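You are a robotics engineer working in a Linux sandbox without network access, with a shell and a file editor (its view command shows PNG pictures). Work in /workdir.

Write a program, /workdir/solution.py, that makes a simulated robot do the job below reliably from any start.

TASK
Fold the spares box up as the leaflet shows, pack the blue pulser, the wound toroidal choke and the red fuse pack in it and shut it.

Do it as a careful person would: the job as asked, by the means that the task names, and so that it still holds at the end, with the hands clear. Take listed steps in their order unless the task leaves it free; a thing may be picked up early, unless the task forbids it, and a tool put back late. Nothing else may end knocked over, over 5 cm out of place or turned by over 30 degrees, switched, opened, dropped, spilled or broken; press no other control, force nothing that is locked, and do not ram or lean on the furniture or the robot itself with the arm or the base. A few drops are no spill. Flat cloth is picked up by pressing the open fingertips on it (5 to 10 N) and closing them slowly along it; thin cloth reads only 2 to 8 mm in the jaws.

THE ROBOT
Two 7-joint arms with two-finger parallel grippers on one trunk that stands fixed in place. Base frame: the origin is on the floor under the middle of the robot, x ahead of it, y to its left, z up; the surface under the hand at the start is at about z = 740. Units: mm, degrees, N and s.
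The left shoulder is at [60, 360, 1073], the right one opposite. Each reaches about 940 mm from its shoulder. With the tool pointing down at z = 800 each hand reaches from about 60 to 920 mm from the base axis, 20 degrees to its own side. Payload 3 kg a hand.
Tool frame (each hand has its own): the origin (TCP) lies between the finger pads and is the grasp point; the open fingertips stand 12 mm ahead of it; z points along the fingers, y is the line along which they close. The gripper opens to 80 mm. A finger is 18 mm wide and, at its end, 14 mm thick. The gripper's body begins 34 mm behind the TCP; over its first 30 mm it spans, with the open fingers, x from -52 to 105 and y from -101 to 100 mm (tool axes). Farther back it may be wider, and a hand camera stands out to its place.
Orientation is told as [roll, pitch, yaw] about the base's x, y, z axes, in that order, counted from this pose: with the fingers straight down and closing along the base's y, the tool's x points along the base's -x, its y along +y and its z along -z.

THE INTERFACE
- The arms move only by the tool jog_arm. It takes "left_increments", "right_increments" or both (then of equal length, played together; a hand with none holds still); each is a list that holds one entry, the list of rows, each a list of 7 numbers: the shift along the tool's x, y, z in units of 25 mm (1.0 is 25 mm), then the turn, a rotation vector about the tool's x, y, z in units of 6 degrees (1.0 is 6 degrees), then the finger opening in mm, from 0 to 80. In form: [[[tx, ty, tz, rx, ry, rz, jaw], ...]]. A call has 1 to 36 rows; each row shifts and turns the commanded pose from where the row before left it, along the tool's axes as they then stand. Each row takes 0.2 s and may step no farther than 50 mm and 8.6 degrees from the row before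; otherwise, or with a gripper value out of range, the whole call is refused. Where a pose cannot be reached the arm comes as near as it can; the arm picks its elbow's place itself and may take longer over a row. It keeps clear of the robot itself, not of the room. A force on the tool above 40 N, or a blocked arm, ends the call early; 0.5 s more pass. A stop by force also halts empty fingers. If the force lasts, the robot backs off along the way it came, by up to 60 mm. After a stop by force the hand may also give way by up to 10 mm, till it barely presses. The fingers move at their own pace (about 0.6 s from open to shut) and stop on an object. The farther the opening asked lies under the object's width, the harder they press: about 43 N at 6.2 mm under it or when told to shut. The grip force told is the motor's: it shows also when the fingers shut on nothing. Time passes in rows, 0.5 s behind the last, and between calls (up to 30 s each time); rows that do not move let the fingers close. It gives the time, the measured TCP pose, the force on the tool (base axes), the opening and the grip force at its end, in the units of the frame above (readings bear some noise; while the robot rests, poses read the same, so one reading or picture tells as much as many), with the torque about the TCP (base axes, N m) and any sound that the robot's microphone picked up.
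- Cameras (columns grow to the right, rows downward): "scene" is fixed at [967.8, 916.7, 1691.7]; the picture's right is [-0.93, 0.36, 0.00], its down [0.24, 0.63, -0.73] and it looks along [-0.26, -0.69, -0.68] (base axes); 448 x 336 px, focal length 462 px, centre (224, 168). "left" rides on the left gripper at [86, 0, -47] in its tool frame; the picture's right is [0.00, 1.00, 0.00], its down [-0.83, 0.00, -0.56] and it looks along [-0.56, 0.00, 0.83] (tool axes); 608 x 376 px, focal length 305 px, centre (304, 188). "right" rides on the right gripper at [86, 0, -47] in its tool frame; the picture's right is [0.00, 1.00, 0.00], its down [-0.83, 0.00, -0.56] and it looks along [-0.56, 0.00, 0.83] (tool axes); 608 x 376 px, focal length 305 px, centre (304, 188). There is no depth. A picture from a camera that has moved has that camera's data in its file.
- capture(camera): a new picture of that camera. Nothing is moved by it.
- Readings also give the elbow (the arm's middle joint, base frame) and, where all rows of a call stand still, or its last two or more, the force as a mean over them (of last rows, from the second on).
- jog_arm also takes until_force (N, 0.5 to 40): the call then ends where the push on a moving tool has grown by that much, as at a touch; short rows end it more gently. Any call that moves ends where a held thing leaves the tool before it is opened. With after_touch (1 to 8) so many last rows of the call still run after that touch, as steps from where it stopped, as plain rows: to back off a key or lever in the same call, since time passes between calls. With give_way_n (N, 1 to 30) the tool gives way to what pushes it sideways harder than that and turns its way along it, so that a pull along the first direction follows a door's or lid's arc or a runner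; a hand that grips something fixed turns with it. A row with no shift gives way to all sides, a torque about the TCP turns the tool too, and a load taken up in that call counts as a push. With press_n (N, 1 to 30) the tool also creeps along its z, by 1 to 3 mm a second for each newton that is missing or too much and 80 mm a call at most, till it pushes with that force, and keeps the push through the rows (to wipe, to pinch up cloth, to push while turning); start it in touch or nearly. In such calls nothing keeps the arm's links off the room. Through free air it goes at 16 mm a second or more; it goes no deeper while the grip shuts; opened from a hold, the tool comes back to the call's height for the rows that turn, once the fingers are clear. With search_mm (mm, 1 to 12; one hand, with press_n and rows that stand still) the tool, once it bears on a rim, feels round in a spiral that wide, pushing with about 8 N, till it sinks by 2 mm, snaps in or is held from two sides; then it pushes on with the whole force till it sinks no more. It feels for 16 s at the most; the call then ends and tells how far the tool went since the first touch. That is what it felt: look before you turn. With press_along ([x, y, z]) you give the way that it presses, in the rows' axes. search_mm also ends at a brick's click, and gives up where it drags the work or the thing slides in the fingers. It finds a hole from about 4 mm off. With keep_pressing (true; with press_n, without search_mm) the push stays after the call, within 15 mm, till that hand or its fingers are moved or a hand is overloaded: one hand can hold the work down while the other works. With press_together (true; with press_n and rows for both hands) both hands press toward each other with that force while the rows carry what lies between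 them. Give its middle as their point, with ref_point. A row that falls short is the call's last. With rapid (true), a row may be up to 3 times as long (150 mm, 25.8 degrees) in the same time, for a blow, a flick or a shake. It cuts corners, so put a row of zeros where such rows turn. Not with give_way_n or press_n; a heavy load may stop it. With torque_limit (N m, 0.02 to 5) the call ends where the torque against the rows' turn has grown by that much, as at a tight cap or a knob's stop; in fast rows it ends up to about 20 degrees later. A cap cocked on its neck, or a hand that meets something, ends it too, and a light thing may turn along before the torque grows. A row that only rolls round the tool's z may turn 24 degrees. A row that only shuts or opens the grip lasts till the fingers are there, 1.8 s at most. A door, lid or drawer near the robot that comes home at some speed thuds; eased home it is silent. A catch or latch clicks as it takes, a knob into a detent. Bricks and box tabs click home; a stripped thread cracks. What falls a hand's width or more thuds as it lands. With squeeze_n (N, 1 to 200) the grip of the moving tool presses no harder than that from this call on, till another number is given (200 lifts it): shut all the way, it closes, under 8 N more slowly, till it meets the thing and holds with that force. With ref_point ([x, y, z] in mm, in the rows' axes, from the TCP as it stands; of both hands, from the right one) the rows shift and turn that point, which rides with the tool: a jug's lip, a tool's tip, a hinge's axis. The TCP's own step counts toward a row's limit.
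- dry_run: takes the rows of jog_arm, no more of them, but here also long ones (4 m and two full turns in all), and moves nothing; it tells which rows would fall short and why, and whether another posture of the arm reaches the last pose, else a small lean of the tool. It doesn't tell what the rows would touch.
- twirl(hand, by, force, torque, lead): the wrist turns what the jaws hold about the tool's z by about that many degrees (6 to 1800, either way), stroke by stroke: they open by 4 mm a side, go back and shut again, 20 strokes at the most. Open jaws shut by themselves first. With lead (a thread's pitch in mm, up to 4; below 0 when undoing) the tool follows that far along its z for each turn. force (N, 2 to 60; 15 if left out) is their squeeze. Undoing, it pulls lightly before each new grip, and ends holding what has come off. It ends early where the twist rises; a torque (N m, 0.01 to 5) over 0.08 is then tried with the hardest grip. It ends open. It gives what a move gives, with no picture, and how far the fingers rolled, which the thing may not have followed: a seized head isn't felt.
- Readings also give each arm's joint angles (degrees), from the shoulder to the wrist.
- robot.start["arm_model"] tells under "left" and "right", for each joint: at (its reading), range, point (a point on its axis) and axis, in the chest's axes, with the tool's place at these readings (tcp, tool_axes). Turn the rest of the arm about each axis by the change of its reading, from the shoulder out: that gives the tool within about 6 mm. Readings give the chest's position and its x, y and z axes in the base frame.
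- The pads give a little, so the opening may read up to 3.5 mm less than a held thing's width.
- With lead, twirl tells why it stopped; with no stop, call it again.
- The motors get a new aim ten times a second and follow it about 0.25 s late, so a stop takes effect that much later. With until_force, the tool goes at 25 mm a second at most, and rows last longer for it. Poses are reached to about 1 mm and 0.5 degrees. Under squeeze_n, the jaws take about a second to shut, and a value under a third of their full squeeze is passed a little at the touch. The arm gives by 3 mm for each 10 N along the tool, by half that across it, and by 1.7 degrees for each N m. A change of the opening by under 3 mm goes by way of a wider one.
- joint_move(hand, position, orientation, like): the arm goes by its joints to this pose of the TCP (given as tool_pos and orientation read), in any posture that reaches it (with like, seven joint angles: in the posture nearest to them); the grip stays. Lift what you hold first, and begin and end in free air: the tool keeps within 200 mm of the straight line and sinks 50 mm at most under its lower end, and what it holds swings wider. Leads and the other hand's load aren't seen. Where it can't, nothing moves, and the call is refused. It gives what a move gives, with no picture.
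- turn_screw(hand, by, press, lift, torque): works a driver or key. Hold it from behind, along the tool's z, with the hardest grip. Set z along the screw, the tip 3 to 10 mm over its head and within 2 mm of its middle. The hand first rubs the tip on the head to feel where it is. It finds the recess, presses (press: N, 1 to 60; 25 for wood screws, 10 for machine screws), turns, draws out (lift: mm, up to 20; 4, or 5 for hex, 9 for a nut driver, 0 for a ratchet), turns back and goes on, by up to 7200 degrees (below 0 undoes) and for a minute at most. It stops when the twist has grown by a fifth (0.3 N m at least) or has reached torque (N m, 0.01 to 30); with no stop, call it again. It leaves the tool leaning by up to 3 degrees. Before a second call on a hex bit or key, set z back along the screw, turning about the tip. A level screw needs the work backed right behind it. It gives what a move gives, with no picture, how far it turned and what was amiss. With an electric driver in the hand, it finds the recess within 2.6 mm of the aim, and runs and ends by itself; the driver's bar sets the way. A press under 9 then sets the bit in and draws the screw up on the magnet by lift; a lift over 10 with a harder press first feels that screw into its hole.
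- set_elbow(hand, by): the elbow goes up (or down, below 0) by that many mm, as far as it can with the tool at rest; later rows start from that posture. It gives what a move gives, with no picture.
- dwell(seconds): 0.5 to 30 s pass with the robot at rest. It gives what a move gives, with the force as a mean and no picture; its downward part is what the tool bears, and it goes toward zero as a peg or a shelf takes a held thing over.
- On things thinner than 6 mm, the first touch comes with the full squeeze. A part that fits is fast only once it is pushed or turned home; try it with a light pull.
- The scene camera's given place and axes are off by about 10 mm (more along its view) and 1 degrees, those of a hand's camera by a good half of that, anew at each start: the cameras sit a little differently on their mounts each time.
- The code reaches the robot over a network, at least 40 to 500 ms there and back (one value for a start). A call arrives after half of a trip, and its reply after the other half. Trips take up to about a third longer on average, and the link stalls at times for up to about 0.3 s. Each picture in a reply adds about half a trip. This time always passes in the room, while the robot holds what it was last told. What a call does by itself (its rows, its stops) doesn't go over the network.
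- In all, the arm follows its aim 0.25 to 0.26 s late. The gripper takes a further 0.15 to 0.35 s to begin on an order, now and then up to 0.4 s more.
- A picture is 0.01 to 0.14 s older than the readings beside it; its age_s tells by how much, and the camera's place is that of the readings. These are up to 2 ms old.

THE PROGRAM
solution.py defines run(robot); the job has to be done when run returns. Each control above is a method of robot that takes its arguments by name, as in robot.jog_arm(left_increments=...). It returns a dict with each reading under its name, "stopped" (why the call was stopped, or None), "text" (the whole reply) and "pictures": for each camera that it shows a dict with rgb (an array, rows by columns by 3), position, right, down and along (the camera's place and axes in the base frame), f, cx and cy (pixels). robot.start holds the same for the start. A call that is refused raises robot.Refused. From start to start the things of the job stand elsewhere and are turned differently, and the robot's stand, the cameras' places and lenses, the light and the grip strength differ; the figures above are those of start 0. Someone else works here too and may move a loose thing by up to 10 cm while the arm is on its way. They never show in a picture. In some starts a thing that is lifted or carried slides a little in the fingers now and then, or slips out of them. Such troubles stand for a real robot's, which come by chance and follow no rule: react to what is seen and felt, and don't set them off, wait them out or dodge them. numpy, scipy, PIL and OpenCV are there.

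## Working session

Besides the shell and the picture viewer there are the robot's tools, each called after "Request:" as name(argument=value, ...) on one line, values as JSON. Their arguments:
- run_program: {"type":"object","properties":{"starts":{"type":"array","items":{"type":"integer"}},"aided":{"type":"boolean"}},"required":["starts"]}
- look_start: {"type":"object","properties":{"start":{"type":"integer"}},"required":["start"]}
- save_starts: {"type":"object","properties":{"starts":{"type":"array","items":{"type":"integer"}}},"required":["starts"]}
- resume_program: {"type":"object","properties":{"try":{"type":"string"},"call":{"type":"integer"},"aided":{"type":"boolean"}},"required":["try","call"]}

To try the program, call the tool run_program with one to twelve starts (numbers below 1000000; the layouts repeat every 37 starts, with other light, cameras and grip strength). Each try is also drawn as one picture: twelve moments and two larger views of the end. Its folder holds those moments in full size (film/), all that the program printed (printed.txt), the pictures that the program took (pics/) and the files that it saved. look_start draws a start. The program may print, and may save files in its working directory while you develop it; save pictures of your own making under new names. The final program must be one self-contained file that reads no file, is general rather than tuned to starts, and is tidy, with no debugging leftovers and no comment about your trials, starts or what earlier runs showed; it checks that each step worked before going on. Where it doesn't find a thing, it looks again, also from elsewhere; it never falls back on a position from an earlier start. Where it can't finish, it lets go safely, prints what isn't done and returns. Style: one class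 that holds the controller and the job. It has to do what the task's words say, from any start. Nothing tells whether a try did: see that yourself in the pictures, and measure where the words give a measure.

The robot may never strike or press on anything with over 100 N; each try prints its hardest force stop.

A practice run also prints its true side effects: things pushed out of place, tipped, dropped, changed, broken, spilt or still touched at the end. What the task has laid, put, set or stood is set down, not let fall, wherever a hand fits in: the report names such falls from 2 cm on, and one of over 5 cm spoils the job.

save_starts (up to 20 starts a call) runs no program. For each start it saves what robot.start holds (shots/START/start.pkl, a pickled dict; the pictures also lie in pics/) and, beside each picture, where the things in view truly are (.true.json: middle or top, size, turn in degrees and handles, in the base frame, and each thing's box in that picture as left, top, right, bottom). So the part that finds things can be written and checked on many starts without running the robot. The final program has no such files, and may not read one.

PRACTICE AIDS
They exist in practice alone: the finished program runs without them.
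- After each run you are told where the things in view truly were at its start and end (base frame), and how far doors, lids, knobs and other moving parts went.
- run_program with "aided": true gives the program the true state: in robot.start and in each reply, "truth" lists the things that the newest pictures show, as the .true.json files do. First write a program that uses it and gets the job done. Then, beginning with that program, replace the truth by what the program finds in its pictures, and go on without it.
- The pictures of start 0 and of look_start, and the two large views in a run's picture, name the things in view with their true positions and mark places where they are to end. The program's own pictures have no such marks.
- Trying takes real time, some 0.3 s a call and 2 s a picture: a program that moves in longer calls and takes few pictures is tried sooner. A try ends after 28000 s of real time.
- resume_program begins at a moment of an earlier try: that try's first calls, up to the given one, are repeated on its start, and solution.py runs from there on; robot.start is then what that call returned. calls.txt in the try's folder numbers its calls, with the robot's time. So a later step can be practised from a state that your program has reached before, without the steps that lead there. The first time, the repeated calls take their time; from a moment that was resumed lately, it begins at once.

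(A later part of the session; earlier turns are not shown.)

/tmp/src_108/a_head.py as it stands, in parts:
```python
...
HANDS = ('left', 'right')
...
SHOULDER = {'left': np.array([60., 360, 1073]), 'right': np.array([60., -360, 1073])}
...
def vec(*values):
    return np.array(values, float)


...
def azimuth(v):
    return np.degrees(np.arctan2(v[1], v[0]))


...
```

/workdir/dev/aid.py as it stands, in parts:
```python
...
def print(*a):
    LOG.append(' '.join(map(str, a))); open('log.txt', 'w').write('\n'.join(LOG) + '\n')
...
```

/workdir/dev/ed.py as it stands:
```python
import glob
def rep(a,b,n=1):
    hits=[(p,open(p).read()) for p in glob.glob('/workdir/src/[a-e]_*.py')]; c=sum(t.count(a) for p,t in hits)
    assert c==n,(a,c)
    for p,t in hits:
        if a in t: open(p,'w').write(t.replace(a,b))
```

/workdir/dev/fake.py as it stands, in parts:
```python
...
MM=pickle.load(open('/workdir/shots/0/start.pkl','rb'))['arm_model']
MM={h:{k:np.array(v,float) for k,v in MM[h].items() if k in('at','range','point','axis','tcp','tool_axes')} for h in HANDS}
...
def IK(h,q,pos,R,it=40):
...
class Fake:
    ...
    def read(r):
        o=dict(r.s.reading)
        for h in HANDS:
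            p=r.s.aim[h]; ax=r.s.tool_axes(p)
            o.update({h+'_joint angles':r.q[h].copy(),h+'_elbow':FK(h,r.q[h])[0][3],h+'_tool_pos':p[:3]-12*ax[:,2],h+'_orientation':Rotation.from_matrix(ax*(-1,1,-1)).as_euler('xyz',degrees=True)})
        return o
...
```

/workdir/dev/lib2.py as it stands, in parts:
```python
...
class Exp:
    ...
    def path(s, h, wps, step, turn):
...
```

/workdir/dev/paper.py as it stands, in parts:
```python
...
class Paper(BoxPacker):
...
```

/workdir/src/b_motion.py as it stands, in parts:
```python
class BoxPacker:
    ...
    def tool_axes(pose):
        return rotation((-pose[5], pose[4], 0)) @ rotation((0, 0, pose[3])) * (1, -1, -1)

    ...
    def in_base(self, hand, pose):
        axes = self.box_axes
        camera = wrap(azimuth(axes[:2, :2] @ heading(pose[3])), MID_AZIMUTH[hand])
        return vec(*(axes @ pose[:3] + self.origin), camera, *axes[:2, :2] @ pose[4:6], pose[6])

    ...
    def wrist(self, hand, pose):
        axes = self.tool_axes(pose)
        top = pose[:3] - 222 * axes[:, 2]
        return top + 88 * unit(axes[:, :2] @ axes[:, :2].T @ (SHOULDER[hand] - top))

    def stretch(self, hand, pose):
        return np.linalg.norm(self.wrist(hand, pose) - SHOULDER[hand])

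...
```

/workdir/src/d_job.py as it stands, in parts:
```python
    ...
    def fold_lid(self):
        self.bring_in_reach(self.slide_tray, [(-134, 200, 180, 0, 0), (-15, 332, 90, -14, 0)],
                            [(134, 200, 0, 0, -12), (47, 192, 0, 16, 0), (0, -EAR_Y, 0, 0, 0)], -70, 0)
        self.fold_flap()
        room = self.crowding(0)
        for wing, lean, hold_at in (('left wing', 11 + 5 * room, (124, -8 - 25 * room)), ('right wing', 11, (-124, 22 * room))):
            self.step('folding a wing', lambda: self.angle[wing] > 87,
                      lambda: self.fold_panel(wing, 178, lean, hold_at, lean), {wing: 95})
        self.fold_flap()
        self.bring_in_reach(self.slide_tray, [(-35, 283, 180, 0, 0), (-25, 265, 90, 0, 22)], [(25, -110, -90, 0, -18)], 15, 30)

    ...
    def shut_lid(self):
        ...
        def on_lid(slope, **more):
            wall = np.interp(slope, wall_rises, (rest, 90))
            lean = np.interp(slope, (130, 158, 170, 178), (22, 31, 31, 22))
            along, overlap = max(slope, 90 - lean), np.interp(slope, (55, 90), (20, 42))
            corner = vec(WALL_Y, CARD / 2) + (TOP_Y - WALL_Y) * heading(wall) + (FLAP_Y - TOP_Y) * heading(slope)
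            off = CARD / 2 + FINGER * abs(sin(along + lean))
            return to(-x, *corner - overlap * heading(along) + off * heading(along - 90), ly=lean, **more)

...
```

```bash
cd /workdir && cat > /tmp/a.py <<'EOF'
import sys; sys.path.insert(0,'/workdir/dev')
from fake import *
for h in HANDS: MM[h]['range'][2]=(-.1,.1)
s=Paper(27); 
def nq(s,h,p):
    ax=s.tool_axes(p); sense=-np.sign(SHOULDER[h][1]); az=azimuth(s.wrist(h,p)-SHOULDER[h]); best=None
    for q5 in (0,-50,50):
        q=vec(sense*az,0,0,160,q5,10,np.clip(sense*(az+180-p[3])-q5,-200,118)); r=IK(h,q,p[:3]-12*ax[:,2],ax,200)
        if best is None or r[1]<best[1]-.003: best=r
    return best
for o in ((568,59),(580,57),(600,55)):
  s.origin=vec(*o,740); print(o)
  for x,y,z,lx,ly in ((-26,279,100,0,22),(-26,279,64,0,22),(-26,268,100,0,22),(-26,268,64,0,22),(-26,258,75,0,22),(-26,240,110,0,22),(-26,200,150,0,22),(-26,279,100,-8,22),(-26,279,100,-15,22),(-26,279,100,0,16),(-26,289,100,0,14),(0,279,100,0,22),(0,279,100,-8,22),(26,279,100,0,22),(26,279,100,-10,22),(26,279,100,-20,22)):
    p=s.in_base('left',vec(x,y,z,90,lx,ly,40)); q,e=nq(s,'left',p); print('  ',(x,y,z,lx,ly),q.round(),round(e*300),round(s.stretch('left',p)))
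EOF
python3 /tmp/a.py
```

```text
(568, 59)
   (-26, 279, 100, 0, 22) [ 40.  -5.   0. 166. -87.  12. 119.] 0 201
   (-26, 279, 64, 0, 22) [ 73.  14.  -0. 166.  66. -22.   1.] 0 212
   (-26, 268, 100, 0, 22) [ 38.  -4.   0. 164. -88.  12. 118.] 0 208
   (-26, 268, 64, 0, 22) [ 71.  15.  -0. 165.  65. -22.  -1.] 0 219
   (-26, 258, 75, 0, 22) [ 70.  13.  -0. 162.  74. -20. -11.] 0 222
   (-26, 240, 110, 0, 22) [ 35.  -3.   0. 162. -82.  11. 109.] 0 225
   (-26, 200, 150, 0, 22) [ 34.  -8.   0. 162. -58.  12.  84.] 0 251
   (-26, 279, 100, -8, 22) [ 67.   2.  -0. 174.  49. -21.  12.] 2 186
   (-26, 279, 100, -15, 22) [  50.   -0.   -0.  154.  164.   -0. -121.] 18 177
   (-26, 279, 100, 0, 16) [ 38.  -5.   0. 168. -66.   9.  97.] 0 212
   (-26, 289, 100, 0, 14) [ 40.  -7.   0. 170. -56.   9.  89.] 1 209
   (0, 279, 100, 0, 22) [ 44.  -3.   0. 163. -82.  14. 118.] 0 221
   (0, 279, 100, -8, 22) [ 71.   5.   0. 170.  56. -20.   9.] 0 204
   (26, 279, 100, 0, 22) [ 48.  -1.   0. 161. -77.  15. 117.] 0 241
   (26, 279, 100, -10, 22) [ 72.   6.   0. 168.  53. -20.  13.] 0 219
   (26, 279, 100, -20, 22) [ 56.   9.   0. 174.   8. -32.  43.] 2 206
(580, 57)
   (-26, 279, 100, 0, 22) [ 38.  -4.   0. 164. -88.  12. 118.] 0 209
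   (-26, 279, 64, 0, 22) [ 71.  15.  -0. 165.  66. -22.  -1.] 0 220
   (-26, 268, 100, 0, 22) [ 37.  -2.   0. 163. -88.  11. 117.] 0 217
   (-26, 268, 64, 0, 22) [ 69.  15.  -0. 163.  65. -21.  -3.] 0 227
   (-26, 258, 75, 0, 22) [ 68.  14.  -0. 161.  75. -20. -14.] 0 230
   (-26, 240, 110, 0, 22) [ 34.  -2.   0. 161. -81.  10. 108.] 0 235
   (-26, 200, 150, 0, 22) [ 33.  -7.   0. 160. -57.  12.  82.] 0 261
   (-26, 279, 100, -8, 22) [ 64.   3.  -0. 174.  43. -21.  14.] 0 195
   (-26, 279, 100, -15, 22) [ 53.   7.   0. 174.  15. -26.  32.] 15 186
   (-26, 279, 100, 0, 16) [ 37.  -4.   0. 166. -65.   9.  95.] 0 220
   (-26, 289, 100, 0, 14) [ 39.  -5.   0. 168. -56.   9.  88.] 1 218
   (0, 279, 100, 0, 22) [ 43.  -2.   0. 162. -82.  13. 117.] 0 229
   (0, 279, 100, -8, 22) [ 69.   5.   0. 169.  54. -19.   7.] 0 212
   (26, 279, 100, 0, 22) [ 47.   0.  -0. 159. -77.  15. 115.] 0 249
   (26, 279, 100, -10, 22) [ 70.   7.   0. 166.  51. -19.  11.] 0 227
   (26, 279, 100, -20, 22) [ 54.   9.   0. 173.   5. -32.  43.] 0 214
(600, 55)
   (-26, 279, 100, 0, 22) [ 36.  -2.   0. 162. -87.  11. 116.] 0 223
   (-26, 279, 64, 0, 22) [ 67.  16.  -0. 162.  66. -21.  -5.] 0 233
   (-26, 268, 100, 0, 22) [ 35.  -0.   0. 160. -87.  10. 114.] 0 231
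   (-26, 268, 64, 0, 22) [ 65.  16.  -0. 161.  66. -21.  -7.] 0 241
   (-26, 258, 75, 0, 22) [ 65.  15.  -0. 158.  76. -19. -18.] 0 244
   (-26, 240, 110, 0, 22) [ 33.   0.  -0. 158. -80.  10. 105.] 0 249
   (-26, 200, 150, 0, 22) [ 32.  -4.   0. 158. -56.  12.  80.] 0 277
   (-26, 279, 100, -8, 22) [ 60.   4.  -0. 171.  41. -20.  12.] 0 209
   (-26, 279, 100, -15, 22) [ 46.   6.   0. 174.   7. -26.  34.] 6 201
   (-26, 279, 100, 0, 16) [ 36.  -2.   0. 164. -63.   9.  92.] 0 235
   (-26, 289, 100, 0, 14) [ 37.  -3.   0. 166. -54.   9.  84.] 0 232
   (0, 279, 100, 0, 22) [ 41.   0.   0. 160. -82.  12. 114.] 0 241
   (0, 279, 100, -8, 22) [ 65.   6.   0. 166.  53. -18.   5.] 0 226
   (26, 279, 100, 0, 22) [ 45.   2.  -0. 157. -77.  14. 113.] 0 261
   (26, 279, 100, -10, 22) [ 66.   8.   0. 165.  49. -18.  10.] 0 240
   (26, 279, 100, -20, 22) [ 50.  10.   0. 171.   2. -30.  42.] 0 228
```

```bash
cd /workdir && cat > /tmp/e.py <<'EOF'
exec(open('/workdir/dev/ed.py').read())
rep("(-25, 265, 90, 0, 22)], [(25, -110, -90, 0, -18)], 15, 30)","(-25, 290, 90, 0, 12)], [(25, -120, -90, 0, -18)], 15, 30)")
rep("np.interp(slope, (130, 158, 170, 178), (22, 31, 31, 22))","np.interp(slope, (28, 55, 130, 158, 170, 178), (12, 22, 22, 31, 31, 22))")
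EOF
python3 /tmp/e.py; sed -i 's/for x,y,z,lx,ly in .*/for x,y,z,lx,ly in ((-26,285,55,0,12),(-26,279,64,0,12),(-26,262,64,0,12),(-26,240,110,0,15),(-26,200,150,0,22)):/' /tmp/a.py; python3 /tmp/a.py; dev/F 1,4,10,19,25,26,27,35,25.1,25.2,25.3,27.1,27.2,15,20,44
```

```text
(568, 59)
   (-26, 285, 55, 0, 12) [ 36.   7.  -0. 162. -82.   6. 112.] 0 226
   (-26, 279, 64, 0, 12) [ 36.   5.  -0. 163. -74.   6. 104.] 0 228
   (-26, 262, 64, 0, 12) [ 35.   6.  -0. 162. -72.   6. 100.] 0 239
   (-26, 240, 110, 0, 15) [ 36.  -4.   0. 165. -51.  10.  81.] 0 240
   (-26, 200, 150, 0, 22) [ 34.  -8.   0. 162. -58.  12.  84.] 0 251
(580, 57)
   (-26, 285, 55, 0, 12) [ 35.   8.  -0. 161. -80.   6. 109.] 0 235
   (-26, 279, 64, 0, 12) [ 35.   6.  -0. 162. -73.   6. 101.] 0 236
   (-26, 262, 64, 0, 12) [ 34.   7.  -0. 160. -69.   6.  97.] 0 248
   (-26, 240, 110, 0, 15) [ 36.  -3.   0. 164. -51.  10.  79.] 0 250
   (-26, 200, 150, 0, 22) [ 33.  -7.   0. 160. -57.  12.  82.] 0 261
(600, 55)
   (-26, 285, 55, 0, 12) [ 34.   9.  -0. 159. -76.   6. 103.] 0 249
   (-26, 279, 64, 0, 12) [ 34.   7.  -0. 160. -69.   6.  96.] 0 251
   (-26, 262, 64, 0, 12) [ 33.   8.  -0. 159. -65.   6.  91.] 0 263
   (-26, 240, 110, 0, 15) [ 34.  -1.   0. 161. -48.   9.  76.] 0 265
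   (-26, 200, 150, 0, 22) [ 32.  -4.   0. 158. -56.  12.  80.] 0 277
1 -91 [448  33] 9 0 RSfo:G9 LFE:G5 FWra:G12 FWlo:G15 slidb:G24 F:G21 LW:G57 RW:G16 BWfo:G10,Lin178 shut:G21
4 -90 [434 -14] 16 0 slidb:G23 LSra:G23 RSfo:G37 LSfo:G27 FWlo:G5 F:G18 LW:G57 RW:G12 BWfo:Lin169 shut:Rjump50,Rin141,Rend7,Rjm25,G16
10 -86 [394  21] 14 0 slidb:G19 LSra:G19 RSfo:G41 LSfo:G21 F:G19 LW:G55 RW:G9 shut:Rjump51,Rend7,G13
15 -110 [496   0] 2 0 F:G6 LW:G58 RW:G46 BWfo:Rin152 shut:G2
19 -102 [366 -47] 17 0 LSra:G45 RSfo:G25 LFE:G13 FWra:G6 FWlo:G15 slidb:G19 F:G18 LW:G86 RW:G19 BWfo:Lin192 shut:Ry438,Rjump103,Rend7,G18,Rin220
20 -112 [469 -22] 6 0 slidb:G10 LSra:G10 RSfo:G23 LSfo:G20 LW:G45 RW:G53
25 -80 [444 -54] 15 0 RSfo:G20 LSfo:G12 FWlo:G1 F:G1 LW:G44 RW:G31 shut:Ry401
25.1 -81 [448 -40] 10 0 RSfo:G24 LSfo:G13 FWlo:G2 F:G3 LW:G48 RW:G33 shut:Ry414
25.2 -74 [476 -45] 8 0 RSfo:G15 LSfo:G17 FWlo:G1 LW:G47 RW:G49 packr:Ry393 shut:Ry410
25.3 -78 [465 -42] 9 0 RSfo:G23 LSfo:G19 FWlo:G0 LW:G47 RW:G38 shut:Ry394
26 -80 [426  16] 12 0 LSra:G8 RSfo:G37 LSfo:G29 FWlo:G0 F:G2 LW:G38 RW:G18 shut:G4
27 84 [568  51] 22 0 LSra:G46 RSfo:G76 LSfo:G28 LFE:Ljump36 RFE:Ljump36 FWli:Ljm34 FWra:Ljm39 FWlo:Ljm41,G35 slidb:Ljm33,G4 F:G17 LW:G81 RW:G59 BWfo:G11 shut:G5
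27.1 81 [575  53] 22 0 LSra:G41 RSfo:G70 LSfo:G21 LFE:Ljump39 RFE:Ljm30,Ljump39 LBE:Ljm30 FWli:Ljm39,Ljump36 FWra:Ljm41,Ljump36 FWlo:Ljm42,G33 slidb:Ljm36,G14 F:G25 LW:G73 RW:G97 BWfo:G8 shut:Lend4,G2
27.2 80 [568  72] 30 0 slidb:Ljump70,Lend4,Ljm140,G8 LSra:Ljm48,Lin152,Lend4,G29 RSfo:G61 LSfo:G15 LFE:Ljm42,Ljump46 RFE:Ljm51,Ljump46 LBE:Ljm51 FWli:Ljm60,Ljump45 FWra:Ljm66,Ljump44 FWlo:Ljm52,G30 F:G79,Lend6 LW:G58 RW:G74 BWfo:G5 shut:Lend7,Lin173,Ljm56,Ljump48,G5
35 68 [ 629 -112] 8 0 FWlo:G28 F:G20 LW:G25 RW:G57 shut:Rjm26,Ljm27,G6
44 -102 [470  17] 11 0 slidb:G11 LSra:G11 RSfo:G23 LSfo:G19 LW:G30 RW:G9 packr:Ry411 shut:G8
```

```bash
cd /workdir && dev/mk 's.run()' Logged
```

```text
(no output)
```

Request:
run_program(starts=[188,194,210,212,186,189,204,185,202,203,205,206], aided=true)

```text
start 188: the program ran to its end; ended at 818 s after 394 calls; force stops 2, the hardest at 40 N; side effects: none; picture: runs/109_start188/film.png
truly, at the start (base frame, mm): spares box middle [572.0, 82.0, 741.0], turned -59.0 degrees; blue pulser middle [883.0, 86.0, 750.0], turned -49.0 degrees; spares box inside top [574.0, 83.0, 743.0], turned -59.0 degrees; wound toroidal choke middle [775.0, -4.0, 750.0], turned -177.0 degrees; red fuse pack middle [513.0, -185.0, 750.0], turned 100.0 degrees; spares box right front ear middle [537.0, -62.0, 741.0], turned to -0.0 degrees (shut 90.0, open 0.0); spares box left side middle [517.0, 173.0, 741.0], turned to 0.0 degrees (shut 90.0, open 0.0); spares box left back ear middle [605.0, 226.0, 741.0], turned to 0.0 degrees (shut 90.0, open 0.0); spares box right side middle [627.0, -8.0, 741.0], turned to 0.0 degrees (shut 90.0, open 0.0); spares box left front ear middle [428.0, 118.0, 741.0], turned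 to -0.0 degrees (shut 90.0, open 0.0); spares box back wall middle [660.0, 136.0, 741.0], turned to -0.0 degrees (shut 90.0, open 0.0); spares box left lid wing middle [697.0, 270.0, 741.0], turned to 0.0 degrees (shut 90.0, open 0.0); spares box inner wall middle [437.0, 1.0, 741.0], turned to 0.0 degrees (shut 90.0, open 0.0); spares box wall top middle [460.0, 15.0, 741.0], turned to -0.0 degrees (shut 90.0, open 0.0); spares box front wall middle [484.0, 29.0, 741.0], turned to -0.0 degrees (shut 90.0, open 0.0); spares box lid middle [744.0, 187.0, 741.0], turned to 0.0 degrees (shut 90.0, open 0.0)
truly, at the end (base frame, mm): spares box wall top middle [351.0, 23.0, 790.0], turned to 86.0 degrees (shut 90.0, open 0.0); spares box lid middle [419.0, 70.0, 789.0], turned to 93.0 degrees (shut 90.0, open 0.0); spares box lid flap middle [358.0, 28.0, 769.0], turned to 86.7 degrees (shut 90.0, open 0.0); spares box inner wall middle [354.0, 25.0, 766.0], turned to 93.1 degrees (shut 90.0, open 0.0); spares box front wall middle [348.0, 21.0, 766.0], turned to 89.4 degrees (shut 90.0, open 0.0); spares box back wall middle [480.0, 112.0, 766.0], turned to 87.4 degrees (shut 90.0, open 0.0); spares box right lid wing middle [459.0, 8.0, 771.0], turned to 98.6 degrees (shut 90.0, open 0.0); spares box right side middle [460.0, -1.0, 766.0], turned to 90.0 degrees (shut 90.0, open 0.0); spares box left lid wing middle [375.0, 130.0, 771.0], turned to 98.7 degrees (shut 90.0, open 0.0); spares box left side middle [367.0, 134.0, 766.0], turned to 89.5 degrees (shut 90.0, open 0.0); small toroid middle [832.0, 401.0, 757.0], turned -135.0 degrees
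truly, parts that move: spares box right front ear turns from 90 (shut) to 0 (open) degrees: -0 at the start, -61.9 to 91.5 on the way, 89.6 at the end; spares box left side turns from 90 (shut) to 0 (open) degrees: 0 at the start, 0 to 154.5 on the way, 89.5 at the end; spares box left back ear turns from 90 (shut) to 0 (open) degrees: 0 at the start, -57.4 to 96 on the way, 89.4 at the end; spares box right side turns from 90 (shut) to 0 (open) degrees: 0 at the start, 0 to 155.9 on the way, 90 at the end; spares box left front ear turns from 90 (shut) to 0 (open) degrees: -0 at the start, -57.4 to 90.9 on the way, 89.6 at the end; spares box back wall turns from 90 (shut) to 0 (open) degrees: -0 at the start, -1.1 to 90.5 on the way, 87.4 at the end; spares box left lid wing turns from 90 (shut) to 0 (open) degrees: 0 at the start, 0 to 172 on the way, 98.7 at the end; spares box inner wall turns from 90 (shut) to 0 (open) degrees: 0 at the start, 0 to 132.7 on the way, 93.1 at the end

start 194: the program ran to its end; ended at 519 s after 199 calls; force stops 2, the hardest at 40 N; side effects: none; picture: runs/109_start194/film.png
truly, at the start (base frame, mm): spares box middle [583.0, 85.0, 741.0], turned -36.0 degrees; blue pulser middle [919.0, 198.0, 750.0], turned -107.0 degrees; spares box inside top [584.0, 87.0, 743.0], turned -36.0 degrees; wound toroidal choke middle [712.0, -49.0, 750.0], turned -165.0 degrees; red fuse pack middle [579.0, -192.0, 750.0], turned 102.0 degrees; spares box right front ear middle [608.0, -62.0, 741.0], turned to -0.0 degrees (shut 90.0, open 0.0); spares box inner wall middle [491.0, -43.0, 741.0], turned to 0.0 degrees (shut 90.0, open 0.0); spares box wall top middle [507.0, -21.0, 741.0], turned to -0.0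 degrees (shut 90.0, open 0.0); spares box front wall middle [523.0, 1.0, 741.0], turned to -0.0 degrees (shut 90.0, open 0.0); leaflet middle [838.0, -160.0, 873.0], turned -136.0 degrees; spares box left back ear middle [557.0, 230.0, 741.0], turned to 0.0 degrees (shut 90.0, open 0.0); spares box back wall middle [643.0, 169.0, 741.0], turned to -0.0 degrees (shut 90.0, open 0.0); spares box left lid wing middle [625.0, 307.0, 741.0], turned to 0.0 degrees (shut 90.0, open 0.0); spares box right side middle [669.0, 24.0, 741.0], turned to 0.0 degrees (shut 90.0, open 0.0); spares box lid middle [700.0, 249.0, 741.0], turned to 0.0 degrees (shut 90.0, open 0.0); spares box left side middle [497.0, 147.0, 741.0], turned to 0.0 degrees (shut 90.0, open 0.0)
truly, at the end (base frame, mm): spares box middle [520.0, -30.0, 741.0], turned -36.0 degrees; blue pulser middle [967.0, 213.0, 750.0], turned -109.0 degrees; spares box inside top [521.0, -29.0, 743.0], turned -36.0 degrees; wound toroidal choke middle [712.0, -49.0, 750.0], turned -165.0 degrees; red fuse pack middle [579.0, -192.0, 750.0], turned 102.0 degrees; spares box lid flap middle [669.0, 173.0, 852.0], turned to 66.2 degrees (shut 90.0, open 0.0); strike ring middle [997.0, 333.0, 755.0], turned -135.0 degrees; ring rest middle [997.0, 333.0, 745.0], turned -135.0 degrees; small toroid middle [832.0, 401.0, 757.0], turned -135.0 degrees; spares box right lid wing middle [687.0, 72.0, 816.0], turned to 98.5 degrees (shut 90.0, open 0.0); spares box lid middle [631.0, 121.0, 798.0], turned to -0.1 degrees (shut 90.0, open 0.0); spares box left lid wing middle [568.0, 160.0, 816.0], turned to 98.9 degrees (shut 90.0, open 0.0); primary winding middle [924.0, 516.0, 753.0], turned -135.0 degrees; spares box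 right back ear middle [611.0, 1.0, 765.0], turned to 84.3 degrees (shut 90.0, open 0.0); spares box back wall middle [580.0, 51.0, 753.0], turned to 27.6 degrees (shut 90.0, open 0.0); leaflet middle [838.0, -160.0, 873.0], turned -136.0 degrees
truly, parts that move: spares box right front ear turns from 90 (shut) to 0 (open) degrees: -0 at the start, -43.7 to 93 on the way, 89.6 at the end; spares box inner wall turns from 90 (shut) to 0 (open) degrees: 0 at the start, 0 to 131.9 on the way, 95.8 at the end; spares box wall top turns from 90 (shut) to 0 (open) degrees: -0 at the start, -0 to 87.2 on the way, 83.2 at the end; spares box front wall turns from 90 (shut) to 0 (open) degrees: -0 at the start, -0.1 to 90.6 on the way, 89.4 at the end; spares box left back ear turns from 90 (shut) to 0 (open) degrees: 0 at the start, -44 to 90.8 on the way, 85.4 at the end; spares box back wall turns from 90 (shut) to 0 (open) degrees: -0 at the start, -0.2 to 27.6 on the way, 27.6 at the end; spares box left lid wing turns from 90 (shut) to 0 (open) degrees: 0 at the start, -0.1 to 172 on the way, 98.9 at the end; spares box right side turns from 90 (shut) to 0 (open) degrees: 0 at the start, 0 to 150.9 on the way, 90 at the end

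start 210: the program ran to its end; ended at 768 s after 328 calls; force stops 3, the hardest at 45 N; side effects: none; picture: runs/109_start210/film.png
truly, at the start (base frame, mm): spares box middle [541.0, -37.0, 741.0], turned -80.0 degrees; blue pulser middle [769.0, -202.0, 750.0], turned -125.0 degrees; spares box inside top [542.0, -37.0, 743.0], turned -80.0 degrees; wound toroidal choke middle [679.0, -194.0, 750.0], turned -137.0 degrees; red fuse pack middle [263.0, -281.0, 750.0], turned -46.0 degrees; leaflet middle [531.0, -386.0, 873.0], turned 176.0 degrees; spares box left side middle [523.0, 67.0, 741.0], turned to 0.0 degrees (shut 90.0, open 0.0); spares box left back ear middle [624.0, 84.0, 741.0], turned to 0.0 degrees (shut 90.0, open 0.0); spares box back wall middle [643.0, -20.0, 741.0], turned to -0.0 degrees (shut 90.0, open 0.0); spares box right front ear middle [455.0, -158.0, 741.0], turned to -0.0 degrees (shut 90.0, open 0.0); spares box left front ear middle [420.0, 50.0, 741.0], turned to -0.0 degrees (shut 90.0, open 0.0); spares box front wall middle [439.0, -54.0, 741.0], turned to -0.0 degrees (shut 90.0, open 0.0); spares box wall top middle [412.0, -59.0, 741.0], turned to -0.0 degrees (shut 90.0, open 0.0); spares box right side middle [558.0, -141.0, 741.0], turned to 0.0 degrees (shut 90.0, open 0.0); spares box inner wall middle [385.0, -63.0, 741.0], turned to 0.0 degrees (shut 90.0, open 0.0); spares box left lid wing middle [726.0, 91.0, 741.0], turned to 0.0 degrees (shut 90.0, open 0.0)
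truly, at the end (base frame, mm): spares box wall top middle [362.0, -89.0, 790.0], turned to 83.2 degrees (shut 90.0, open 0.0); spares box lid middle [442.0, -70.0, 790.0], turned to 91.1 degrees (shut 90.0, open 0.0); spares box lid flap middle [370.0, -87.0, 771.0], turned to 88.7 degrees (shut 90.0, open 0.0); spares box inner wall middle [366.0, -88.0, 767.0], turned to 95.9 degrees (shut 90.0, open 0.0); spares box front wall middle [359.0, -90.0, 766.0], turned to 89.4 degrees (shut 90.0, open 0.0); spares box back wall middle [514.0, -53.0, 766.0], turned to 88.5 degrees (shut 90.0, open 0.0); spares box right lid wing middle [456.0, -143.0, 772.0], turned to 98.8 degrees (shut 90.0, open 0.0); spares box right side middle [455.0, -151.0, 766.0], turned to 89.7 degrees (shut 90.0, open 0.0); spares box left lid wing middle [422.0, 2.0, 772.0], turned to 98.6 degrees (shut 90.0, open 0.0); spares box left side middle [417.0, 8.0, 766.0], turned to 89.1 degrees (shut 90.0, open 0.0); leaflet middle [531.0, -386.0, 873.0], turned 176.0 degrees; small toroid middle [928.0, 47.0, 757.0], turned 178.0 degrees
truly, parts that move: spares box left side turns from 90 (shut) to 0 (open) degrees: 0 at the start, 0 to 151.7 on the way, 89.1 at the end; spares box left back ear turns from 90 (shut) to 0 (open) degrees: 0 at the start, -47.2 to 104.9 on the way, 89.5 at the end; spares box back wall turns from 90 (shut) to 0 (open) degrees: -0 at the start, -1.1 to 90.5 on the way, 88.5 at the end; spares box right front ear turns from 90 (shut) to 0 (open) degrees: -0 at the start, -61.1 to 90.7 on the way, 89.6 at the end; spares box left front ear turns from 90 (shut) to 0 (open) degrees: -0 at the start, -47.2 to 90.7 on the way, 89.6 at the end; spares box front wall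 turns from 90 (shut) to 0 (open) degrees: -0 at the start, -0.2 to 90.7 on the way, 89.4 at the end; spares box wall top turns from 90 (shut) to 0 (open) degrees: -0 at the start, -0 to 88.9 on the way, 83.2 at the end; spares box right side turns from 90 (shut) to 0 (open) degrees: 0 at the start, 0 to 155.7 on the way, 89.7 at the end

start 212: the program ran to its end; ended at 838 s after 333 calls; force stops 4, the hardest at 43 N; side effects: none; picture: runs/109_start212/film.png
truly, at the start (base frame, mm): spares box middle [665.0, 42.0, 741.0], turned 84.0 degrees; blue pulser middle [840.0, -138.0, 750.0], turned -149.0 degrees; spares box inside top [663.0, 42.0, 743.0], turned 84.0 degrees; wound toroidal choke middle [603.0, -203.0, 750.0], turned 163.0 degrees; red fuse pack middle [482.0, -178.0, 750.0], turned 94.0 degrees; spares box right back ear middle [574.0, 158.0, 741.0], turned to 0.0 degrees (shut 90.0, open 0.0); leaflet middle [721.0, -375.0, 873.0], turned 177.0 degrees; spares box right lid wing middle [472.0, 159.0, 741.0], turned to 0.0 degrees (shut 90.0, open 0.0); spares box right side middle [676.0, 147.0, 741.0], turned to -0.0 degrees (shut 90.0, open 0.0); spares box left back ear middle [551.0, -52.0, 741.0], turned to 0.0 degrees (shut 90.0, open 0.0); spares box back wall middle [562.0, 53.0, 741.0], turned to -0.0 degrees (shut 90.0, open 0.0); spares box lid middle [465.0, 64.0, 741.0], turned to -0.0 degrees (shut 90.0, open 0.0); spares box left lid wing middle [451.0, -30.0, 741.0], turned to 0.0 degrees (shut 90.0, open 0.0); spares box left side middle [653.0, -63.0, 741.0], turned to -0.0 degrees (shut 90.0, open 0.0); spares box right front ear middle [781.0, 135.0, 741.0], turned to -0.0 degrees (shut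 90.0, open 0.0); spares box lid flap middle [372.0, 74.0, 741.0], turned to 0.0 degrees (shut 90.0, open 0.0)
truly, at the end (base frame, mm): spares box wall top middle [655.0, 44.0, 790.0], turned to 84.7 degrees (shut 90.0, open 0.0); spares box lid middle [574.0, 56.0, 789.0], turned to 91.5 degrees (shut 90.0, open 0.0); spares box lid flap middle [647.0, 45.0, 770.0], turned to 88.4 degrees (shut 90.0, open 0.0); spares box inner wall middle [651.0, 45.0, 766.0], turned to 94.4 degrees (shut 90.0, open 0.0); spares box front wall middle [658.0, 44.0, 766.0], turned to 89.4 degrees (shut 90.0, open 0.0); spares box back wall middle [501.0, 67.0, 766.0], turned to 88.6 degrees (shut 90.0, open 0.0); spares box left lid wing middle [566.0, -18.0, 771.0], turned to 98.7 degrees (shut 90.0, open 0.0); spares box left side middle [568.0, -26.0, 766.0], turned to 89.8 degrees (shut 90.0, open 0.0); spares box right lid wing middle [588.0, 129.0, 771.0], turned to 99.4 degrees (shut 90.0, open 0.0); spares box right side middle [592.0, 136.0, 766.0], turned to 89.2 degrees (shut 90.0, open 0.0); small toroid middle [972.0, 45.0, 757.0], turned 180.0 degrees; leaflet middle [721.0, -375.0, 873.0], turned 177.0 degrees
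truly, parts that move: spares box right back ear turns from 90 (shut) to 0 (open) degrees: 0 at the start, -46.1 to 100 on the way, 89.5 at the end; spares box right lid wing turns from 90 (shut) to 0 (open) degrees: 0 at the start, -1.3 to 172 on the way, 99.4 at the end; spares box right side turns from 90 (shut) to 0 (open) degrees: -0 at the start, -0.1 to 151.4 on the way, 89.2 at the end; spares box left back ear turns from 90 (shut) to 0 (open) degrees: 0 at the start, -61.1 to 99.5 on the way, 89.5 at the end; spares box back wall turns from 90 (shut) to 0 (open) degrees: -0 at the start, -1.3 to 90.5 on the way, 88.6 at the end; spares box lid turns from 90 (shut) to 0 (open) degrees: -0 at the start, -0.7 to 91.5 on the way, 91.5 at the end; spares box left lid wing turns from 90 (shut) to 0 (open) degrees: 0 at the start, 0 to 172 on the way, 98.7 at the end; spares box left side turns from 90 (shut) to 0 (open) degrees: -0 at the start, -0 to 155.6 on the way, 89.8 at the end

start 186: the program ran to its end; ended at 604 s after 278 calls; force stops 0; side effects: none; picture: runs/109_start186/film.png
truly, at the start (base frame, mm): spares box middle [553.0, 31.0, 741.0], turned -91.0 degrees; blue pulser middle [772.0, -183.0, 750.0], turned 91.0 degrees; spares box inside top [555.0, 31.0, 743.0], turned -91.0 degrees; wound toroidal choke middle [447.0, -240.0, 750.0], turned -167.0 degrees; red fuse pack middle [642.0, -201.0, 750.0], turned 151.0 degrees; spares box left side middle [555.0, 136.0, 741.0], turned to -0.0 degrees (shut 90.0, open 0.0); spares box left back ear middle [658.0, 134.0, 741.0], turned to 0.0 degrees (shut 90.0, open 0.0); leaflet middle [588.0, -381.0, 873.0], turned 179.0 degrees; spares box left front ear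 middle [450.0, 138.0, 741.0], turned to -0.0 degrees (shut 90.0, open 0.0); spares box back wall middle [656.0, 28.0, 741.0], turned to -0.0 degrees (shut 90.0, open 0.0); spares box front wall middle [450.0, 33.0, 741.0], turned to -0.0 degrees (shut 90.0, open 0.0); spares box left lid wing middle [759.0, 122.0, 741.0], turned to 0.0 degrees (shut 90.0, open 0.0); spares box wall top middle [422.0, 33.0, 741.0], turned to -0.0 degrees (shut 90.0, open 0.0); spares box inner wall middle [395.0, 34.0, 741.0], turned to 0.0 degrees (shut 90.0, open 0.0); spares box lid middle [754.0, 26.0, 741.0], turned to 0.0 degrees (shut 90.0, open 0.0); spares box right side middle [551.0, -75.0, 741.0], turned to 0.0 degrees (shut 90.0, open 0.0)
truly, at the end (base frame, mm): spares box middle [434.0, 30.0, 741.0], turned -89.0 degrees; spares box wall top middle [358.0, 29.0, 790.0], turned to 81.8 degrees (shut 90.0, open 0.0); spares box lid middle [440.0, 30.0, 790.0], turned to 90.1 degrees (shut 90.0, open 0.0); spares box lid flap middle [366.0, 29.0, 771.0], turned to 89.9 degrees (shut 90.0, open 0.0); spares box inner wall middle [362.0, 29.0, 767.0], turned to 97.3 degrees (shut 90.0, open 0.0); spares box front wall middle [355.0, 28.0, 766.0], turned to 89.5 degrees (shut 90.0, open 0.0); spares box back wall middle [513.0, 31.0, 766.0], turned to 89.3 degrees (shut 90.0, open 0.0); spares box right lid wing middle [438.0, -45.0, 772.0], turned to 98.4 degrees (shut 90.0, open 0.0); spares box right side middle [435.0, -52.0, 766.0], turned to 90.3 degrees (shut 90.0, open 0.0); spares box left lid wing middle [435.0, 104.0, 772.0], turned to 98.6 degrees (shut 90.0, open 0.0); spares box left side middle [433.0, 112.0, 766.0], turned to 89.1 degrees (shut 90.0,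 open 0.0); small toroid middle [939.0, 48.0, 757.0], turned 176.0 degrees; leaflet middle [588.0, -381.0, 873.0], turned 179.0 degrees
truly, parts that move: spares box left side turns from 90 (shut) to 0 (open) degrees: -0 at the start, -0 to 152.9 on the way, 89.1 at the end; spares box left back ear turns from 90 (shut) to 0 (open) degrees: 0 at the start, -51.7 to 93.6 on the way, 89.5 at the end; spares box left front ear turns from 90 (shut) to 0 (open) degrees: -0 at the start, -51.8 to 91 on the way, 89.6 at the end; spares box back wall turns from 90 (shut) to 0 (open) degrees: -0 at the start, -0.4 to 90.5 on the way, 89.3 at the end; spares box front wall turns from 90 (shut) to 0 (open) degrees: -0 at the start, -0.1 to 90.7 on the way, 89.5 at the end; spares box left lid wing turns from 90 (shut) to 0 (open) degrees: 0 at the start, 0 to 172 on the way, 98.6 at the end; spares box wall top turns from 90 (shut) to 0 (open) degrees: -0 at the start, -0 to 87.4 on the way, 81.8 at the end; spares box inner wall turns from 90 (shut) to 0 (open) degrees: 0 at the start, 0 to 134 on the way, 97.3 at the end

start 189: the program ran to its end; ended at 670 s after 318 calls; force stops 2, the hardest at 40 N; side effects: none; picture: runs/109_start189/film.png
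truly, at the start (base frame, mm): spares box middle [505.0, -14.0, 741.0], turned -90.0 degrees; blue pulser middle [556.0, -195.0, 750.0], turned -71.0 degrees; spares box inside top [507.0, -14.0, 743.0], turned -90.0 degrees; wound toroidal choke middle [652.0, -195.0, 750.0], turned 15.0 degrees; red fuse pack middle [365.0, -227.0, 750.0], turned -136.0 degrees; leaflet middle [515.0, -393.0, 873.0], turned 176.0 degrees; spares box left back ear middle [609.0, 91.0, 741.0], turned to 0.0 degrees (shut 90.0, open 0.0); spares box left lid wing middle [710.0, 80.0, 741.0], turned to 0.0 degrees (shut 90.0, open 0.0); spares box left side middle [506.0, 92.0, 741.0], turned to 0.0 degrees (shut 90.0, open 0.0); spares box back wall middle [609.0, -15.0, 741.0], turned to -0.0 degrees (shut 90.0, open 0.0); spares box lid middle [707.0, -15.0, 741.0], turned to 0.0 degrees (shut 90.0, open 0.0); spares box left front ear middle [401.0, 92.0, 741.0], turned to -0.0 degrees (shut 90.0, open 0.0); spares box lid flap middle [800.0, -16.0, 741.0], turned to 0.0 degrees (shut 90.0, open 0.0); spares box right back ear middle [607.0, -120.0, 741.0], turned to 0.0 degrees (shut 90.0, open 0.0); spares box front wall middle [402.0, -13.0, 741.0], turned to -0.0 degrees (shut 90.0, open 0.0); spares box right lid wing middle [709.0, -111.0, 741.0], turned to 0.0 degrees (shut 90.0, open 0.0)
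truly, at the end (base frame, mm): spares box middle [417.0, -24.0, 741.0], turned -86.0 degrees; spares box wall top middle [341.0, -30.0, 790.0], turned to 83.8 degrees (shut 90.0, open 0.0); spares box lid middle [424.0, -24.0, 793.0], turned to 89.9 degrees (shut 90.0, open 0.0); spares box lid flap middle [349.0, -29.0, 778.0], turned to 89.1 degrees (shut 90.0, open 0.0); spares box inner wall middle [345.0, -29.0, 767.0], turned to 95.3 degrees (shut 90.0, open 0.0); spares box front wall middle [338.0, -30.0, 766.0], turned to 89.4 degrees (shut 90.0, open 0.0); spares box back wall middle [497.0, -19.0, 766.0], turned to 87.2 degrees (shut 90.0, open 0.0); spares box right lid wing middle [425.0, -98.0, 775.0], turned to 98.3 degrees (shut 90.0, open 0.0); spares box right side middle [422.0, -106.0, 766.0], turned to 90.5 degrees (shut 90.0, open 0.0); spares box left lid wing middle [415.0, 50.0, 775.0], turned to 98.4 degrees (shut 90.0, open 0.0); spares box left side middle [411.0, 57.0, 766.0], turned to 89.1 degrees (shut 90.0, open 0.0); leaflet middle [515.0, -393.0, 873.0], turned 176.0 degrees
truly, parts that move: spares box left back ear turns from 90 (shut) to 0 (open) degrees: 0 at the start, -41.5 to 94.6 on the way, 89.4 at the end; spares box left lid wing turns from 90 (shut) to 0 (open) degrees: 0 at the start, -0.1 to 172 on the way, 98.4 at the end; spares box left side turns from 90 (shut) to 0 (open) degrees: 0 at the start, 0 to 150.2 on the way, 89.1 at the end; spares box back wall turns from 90 (shut) to 0 (open) degrees: -0 at the start, -0.7 to 90.5 on the way, 87.2 at the end; spares box lid turns from 90 (shut) to 0 (open) degrees: 0 at the start, -0.2 to 90.2 on the way, 89.9 at the end; spares box left front ear turns from 90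 (shut) to 0 (open) degrees: -0 at the start, -41.5 to 90.2 on the way, 89.7 at the end; spares box lid flap turns from 90 (shut) to 0 (open) degrees: 0 at the start, 0 to 122.3 on the way, 89.1 at the end; spares box right back ear turns from 90 (shut) to 0 (open) degrees: 0 at the start, -52.9 to 93 on the way, 89.4 at the end

start 204: the program ran to its end; ended at 731 s after 314 calls; force stops 0; side effects: none; picture: runs/109_start204/film.png
truly, at the start (base frame, mm): spares box middle [517.0, -79.0, 741.0], turned -102.0 degrees; blue pulser middle [907.0, -283.0, 750.0], turned -36.0 degrees; spares box inside top [518.0, -80.0, 743.0], turned -102.0 degrees; wound toroidal choke middle [746.0, -296.0, 750.0], turned -26.0 degrees; red fuse pack middle [328.0, -269.0, 750.0], turned 66.0 degrees; leaflet middle [541.0, -489.0, 873.0], turned -173.0 degrees; spares box left back ear middle [639.0, 2.0, 741.0], turned to 0.0 degrees (shut 90.0, open 0.0); spares box left side middle [539.0, 24.0, 741.0], turned to -0.0 degrees (shut 90.0, open 0.0); spares box left lid wing middle [737.0, -29.0, 741.0], turned to 0.0 degrees (shut 90.0, open 0.0); spares box left front ear middle [437.0, 46.0, 741.0], turned to -0.0 degrees (shut 90.0, open 0.0); spares box right side middle [494.0, -182.0, 741.0], turned to 0.0 degrees (shut 90.0, open 0.0); spares box right back ear middle [595.0, -204.0, 741.0], turned to 0.0 degrees (shut 90.0, open 0.0); spares box back wall middle [618.0, -101.0, 741.0], turned to -0.0 degrees (shut 90.0, open 0.0); spares box lid middle [713.0, -122.0, 741.0], turned to 0.0 degrees (shut 90.0, open 0.0); spares box right front ear middle [392.0, -160.0, 741.0], turned to -0.0 degrees (shut 90.0, open 0.0); spares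 box right lid wing middle [696.0, -216.0, 741.0], turned to 0.0 degrees (shut 90.0, open 0.0)
truly, at the end (base frame, mm): spares box middle [363.0, -49.0, 741.0], turned -99.0 degrees; blue pulser middle [335.0, -64.0, 753.0], turned 171.0 degrees; spares box inside top [365.0, -49.0, 743.0], turned -99.0 degrees; wound toroidal choke middle [402.0, -82.0, 753.0], turned -99.0 degrees; red fuse pack middle [384.0, -14.0, 753.0], turned 81.0 degrees; spares box wall top middle [288.0, -37.0, 790.0], turned to 84.0 degrees (shut 90.0, open 0.0); spares box lid flap middle [296.0, -39.0, 775.0], turned to 88.4 degrees (shut 90.0, open 0.0); spares box inner wall middle [292.0, -38.0, 767.0], turned to 95.1 degrees (shut 90.0, open 0.0); spares box front wall middle [285.0, -37.0, 766.0], turned to 89.4 degrees (shut 90.0, open 0.0); spares box lid middle [370.0, -50.0, 792.0], turned to 90.9 degrees (shut 90.0, open 0.0); spares box right lid wing middle [356.0, -123.0, 774.0], turned to 99.1 degrees (shut 90.0, open 0.0); spares box right side middle [351.0, -130.0, 766.0], turned to 89.5 degrees (shut 90.0, open 0.0); spares box left front ear middle [296.0, 15.0, 766.0], turned to 89.6 degrees (shut 90.0, open 0.0); spares box left back ear middle [447.0, -6.0, 766.0], turned to 89.4 degrees (shut 90.0, open 0.0); spares box back wall middle [443.0, -61.0, 766.0], turned to 87.3 degrees (shut 90.0, open 0.0); spares box right back ear middle [430.0, -114.0, 766.0], turned to 89.4 degrees (shut 90.0, open 0.0)
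truly, parts that move: spares box left back ear turns from 90 (shut) to 0 (open) degrees: 0 at the start, -43.4 to 90.7 on the way, 89.4 at the end; spares box left side turns from 90 (shut) to 0 (open) degrees: -0 at the start, -0 to 150.7 on the way, 89.2 at the end; spares box left lid wing turns from 90 (shut) to 0 (open) degrees: 0 at the start, 0 to 172 on the way, 98.8 at the end; spares box left front ear turns from 90 (shut) to 0 (open) degrees: -0 at the start, -43.4 to 90.2 on the way, 89.6 at the end; spares box right side turns from 90 (shut) to 0 (open) degrees: 0 at the start, 0 to 153.7 on the way, 89.5 at the end; spares box right back ear turns from 90 (shut) to 0 (open) degrees: 0 at the start, -54.7 to 91.2 on the way, 89.4 at the end; spares box back wall turns from 90 (shut) to 0 (open) degrees: -0 at the start, -1 to 90.5 on the way, 87.3 at the end; spares box lid turns from 90 (shut) to 0 (open) degrees: 0 at the start, -0.5 to 91.4 on the way, 90.9 at the end

start 185: the program ran to its end; ended at 686 s after 316 calls; force stops 1, the hardest at 40 N; side effects: none; picture: runs/109_start185/film.png
truly, at the start (base frame, mm): spares box middle [618.0, 92.0, 741.0], turned -38.0 degrees; blue pulser middle [853.0, 108.0, 750.0], turned -40.0 degrees; spares box inside top [619.0, 93.0, 743.0], turned -38.0 degrees; wound toroidal choke middle [607.0, -269.0, 750.0], turned 133.0 degrees; red fuse pack middle [693.0, -104.0, 750.0], turned -79.0 degrees; spares box right front ear middle [635.0, -56.0, 741.0], turned to -0.0 degrees (shut 90.0, open 0.0); spares box left back ear middle [599.0, 238.0, 741.0], turned to 0.0 degrees (shut 90.0, open 0.0); spares box back wall middle [682.0, 173.0, 741.0], turned to -0.0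 degrees (shut 90.0, open 0.0); spares box left lid wing middle [670.0, 311.0, 741.0], turned to 0.0 degrees (shut 90.0, open 0.0); spares box lid middle [743.0, 250.0, 741.0], turned to 0.0 degrees (shut 90.0, open 0.0); spares box left side middle [535.0, 158.0, 741.0], turned to 0.0 degrees (shut 90.0, open 0.0); spares box inner wall middle [520.0, -32.0, 741.0], turned to 0.0 degrees (shut 90.0, open 0.0); spares box wall top middle [537.0, -10.0, 741.0], turned to -0.0 degrees (shut 90.0, open 0.0); spares box right back ear middle [764.0, 107.0, 741.0], turned to 0.0 degrees (shut 90.0, open 0.0); spares box right lid wing middle [819.0, 193.0, 741.0], turned to 0.0 degrees (shut 90.0, open 0.0); leaflet middle [919.0, -151.0, 873.0], turned -129.0 degrees
truly, at the end (base frame, mm): spares box wall top middle [489.0, -110.0, 790.0], turned to 85.1 degrees (shut 90.0, open 0.0); spares box lid middle [538.0, -42.0, 790.0], turned to 92.3 degrees (shut 90.0, open 0.0); spares box lid flap middle [494.0, -103.0, 771.0], turned to 87.3 degrees (shut 90.0, open 0.0); spares box inner wall middle [491.0, -106.0, 766.0], turned to 94.1 degrees (shut 90.0, open 0.0); spares box front wall middle [487.0, -112.0, 766.0], turned to 89.4 degrees (shut 90.0, open 0.0); spares box back wall middle [581.0, 16.0, 766.0], turned to 87.4 degrees (shut 90.0, open 0.0); spares box right lid wing middle [596.0, -89.0, 772.0], turned to 98.8 degrees (shut 90.0, open 0.0); spares box right side middle [600.0, -96.0, 766.0], turned to 89.9 degrees (shut 90.0, open 0.0); spares box left lid wing middle [477.0, -1.0, 772.0], turned to 98.9 degrees (shut 90.0, open 0.0); spares box left side middle [468.0, 0.0, 766.0], turned to 89.2 degrees (shut 90.0, open 0.0); leaflet middle [919.0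, -151.0, 873.0], turned -129.0 degrees
truly, parts that move: spares box right front ear turns from 90 (shut) to 0 (open) degrees: -0 at the start, -43.6 to 93.6 on the way, 89.6 at the end; spares box left back ear turns from 90 (shut) to 0 (open) degrees: 0 at the start, -42.5 to 91.4 on the way, 89.4 at the end; spares box back wall turns from 90 (shut) to 0 (open) degrees: -0 at the start, -0.9 to 90.5 on the way, 87.4 at the end; spares box left lid wing turns from 90 (shut) to 0 (open) degrees: 0 at the start, -0.1 to 172 on the way, 98.9 at the end; spares box lid turns from 90 (shut) to 0 (open) degrees: 0 at the start, -0.4 to 92.3 on the way, 92.3 at the end; spares box left side turns from 90 (shut) to 0 (open) degrees: 0 at the start, 0 to 150.5 on the way, 89.2 at the end; spares box inner wall turns from 90 (shut) to 0 (open) degrees: 0 at the start, 0 to 133.9 on the way, 94.1 at the end; spares box wall top turns from 90 (shut) to 0 (open) degrees: -0 at the start, -0 to 89.1 on the way, 85.1 at the end

start 202: the program ran to its end; ended at 645 s after 313 calls; force stops 6, the hardest at 40 N; side effects: none; picture: runs/109_start202/film.png
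truly, at the start (base frame, mm): spares box middle [503.0, 61.0, 741.0], turned -24.0 degrees; blue pulser middle [933.0, 293.0, 750.0], turned -18.0 degrees; spares box inside top [503.0, 62.0, 743.0], turned -24.0 degrees; wound toroidal choke middle [752.0, 45.0, 750.0], turned -107.0 degrees; red fuse pack middle [605.0, -213.0, 750.0], turned 125.0 degrees; spares box left lid wing middle [499.0, 286.0, 741.0], turned to 0.0 degrees (shut 90.0, open 0.0); spares box lid middle [585.0, 244.0, 741.0], turned to -0.0 degrees (shut 90.0, open 0.0); spares box left back ear middle [448.0, 197.0, 741.0], turned to 0.0 degrees (shut 90.0, open 0.0); spares box lid flap middle [623.0, 329.0, 741.0], turned to 0.0 degrees (shut 90.0, open 0.0); spares box back wall middle [545.0, 155.0, 741.0], turned to -0.0 degrees (shut 90.0, open 0.0); spares box right front ear middle [556.0, -78.0, 741.0], turned to -0.0 degrees (shut 90.0, open 0.0); spares box right lid wing middle [673.0, 208.0, 741.0], turned to 0.0 degrees (shut 90.0, open 0.0); spares box inner wall middle [438.0, -83.0, 741.0], turned to -0.0 degrees (shut 90.0, open 0.0); spares box wall top middle [449.0, -59.0, 741.0], turned to -0.0 degrees (shut 90.0, open 0.0); spares box front wall middle [460.0, -34.0, 741.0], turned to -0.0 degrees (shut 90.0, open 0.0); spares box left side middle [406.0, 104.0, 741.0], turned to 0.0 degrees (shut 90.0, open 0.0)
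truly, at the end (base frame, mm): spares box wall top middle [455.0, -93.0, 790.0], turned to 85.0 degrees (shut 90.0, open 0.0); spares box lid middle [491.0, -18.0, 788.0], turned to 93.6 degrees (shut 90.0, open 0.0); spares box lid flap middle [458.0, -85.0, 766.0], turned to 86.2 degrees (shut 90.0, open 0.0); spares box inner wall middle [456.0, -89.0, 766.0], turned to 94.2 degrees (shut 90.0, open 0.0); spares box front wall middle [453.0, -96.0, 766.0], turned to 89.4 degrees (shut 90.0, open 0.0); spares box back wall middle [522.0, 48.0, 766.0], turned to 87.8 degrees (shut 90.0, open 0.0); spares box right lid wing middle [557.0, -53.0, 769.0], turned to 98.2 degrees (shut 90.0, open 0.0); spares box right side middle [561.0, -60.0, 766.0], turned to 89.4 degrees (shut 90.0, open 0.0); spares box left lid wing middle [423.0, 12.0, 769.0], turned to 98.4 degrees (shut 90.0, open 0.0); spares box left side middle [414.0, 11.0, 766.0], turned to 89.4 degrees (shut 90.0, open 0.0); leaflet middle [910.0, -70.0, 873.0], turned -129.0 degrees
truly, parts that move: spares box left lid wing turns from 90 (shut) to 0 (open) degrees: 0 at the start, -0.1 to 172 on the way, 98.4 at the end; spares box lid turns from 90 (shut) to 0 (open) degrees: -0 at the start, -0.5 to 93.6 on the way, 93.6 at the end; spares box left back ear turns from 90 (shut) to 0 (open) degrees: 0 at the start, -40 to 92.8 on the way, 89.4 at the end; spares box lid flap turns from 90 (shut) to 0 (open) degrees: 0 at the start, 0 to 121 on the way, 86.2 at the end; spares box back wall turns from 90 (shut) to 0 (open) degrees: -0 at the start, -0.9 to 90.5 on the way, 87.8 at the end; spares box right front ear turns from 90 (shut) to 0 (open) degrees: -0 at the start, -50.9 to 90.2 on the way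, 89.6 at the end; spares box right lid wing turns from 90 (shut) to 0 (open) degrees: 0 at the start, 0 to 172 on the way, 98.2 at the end; spares box inner wall turns from 90 (shut) to 0 (open) degrees: -0 at the start, -0 to 133.3 on the way, 94.2 at the end

start 203: the program ran to its end; ended at 595 s after 262 calls; force stops 2, the hardest at 40 N; side effects: none; picture: runs/109_start203/film.png
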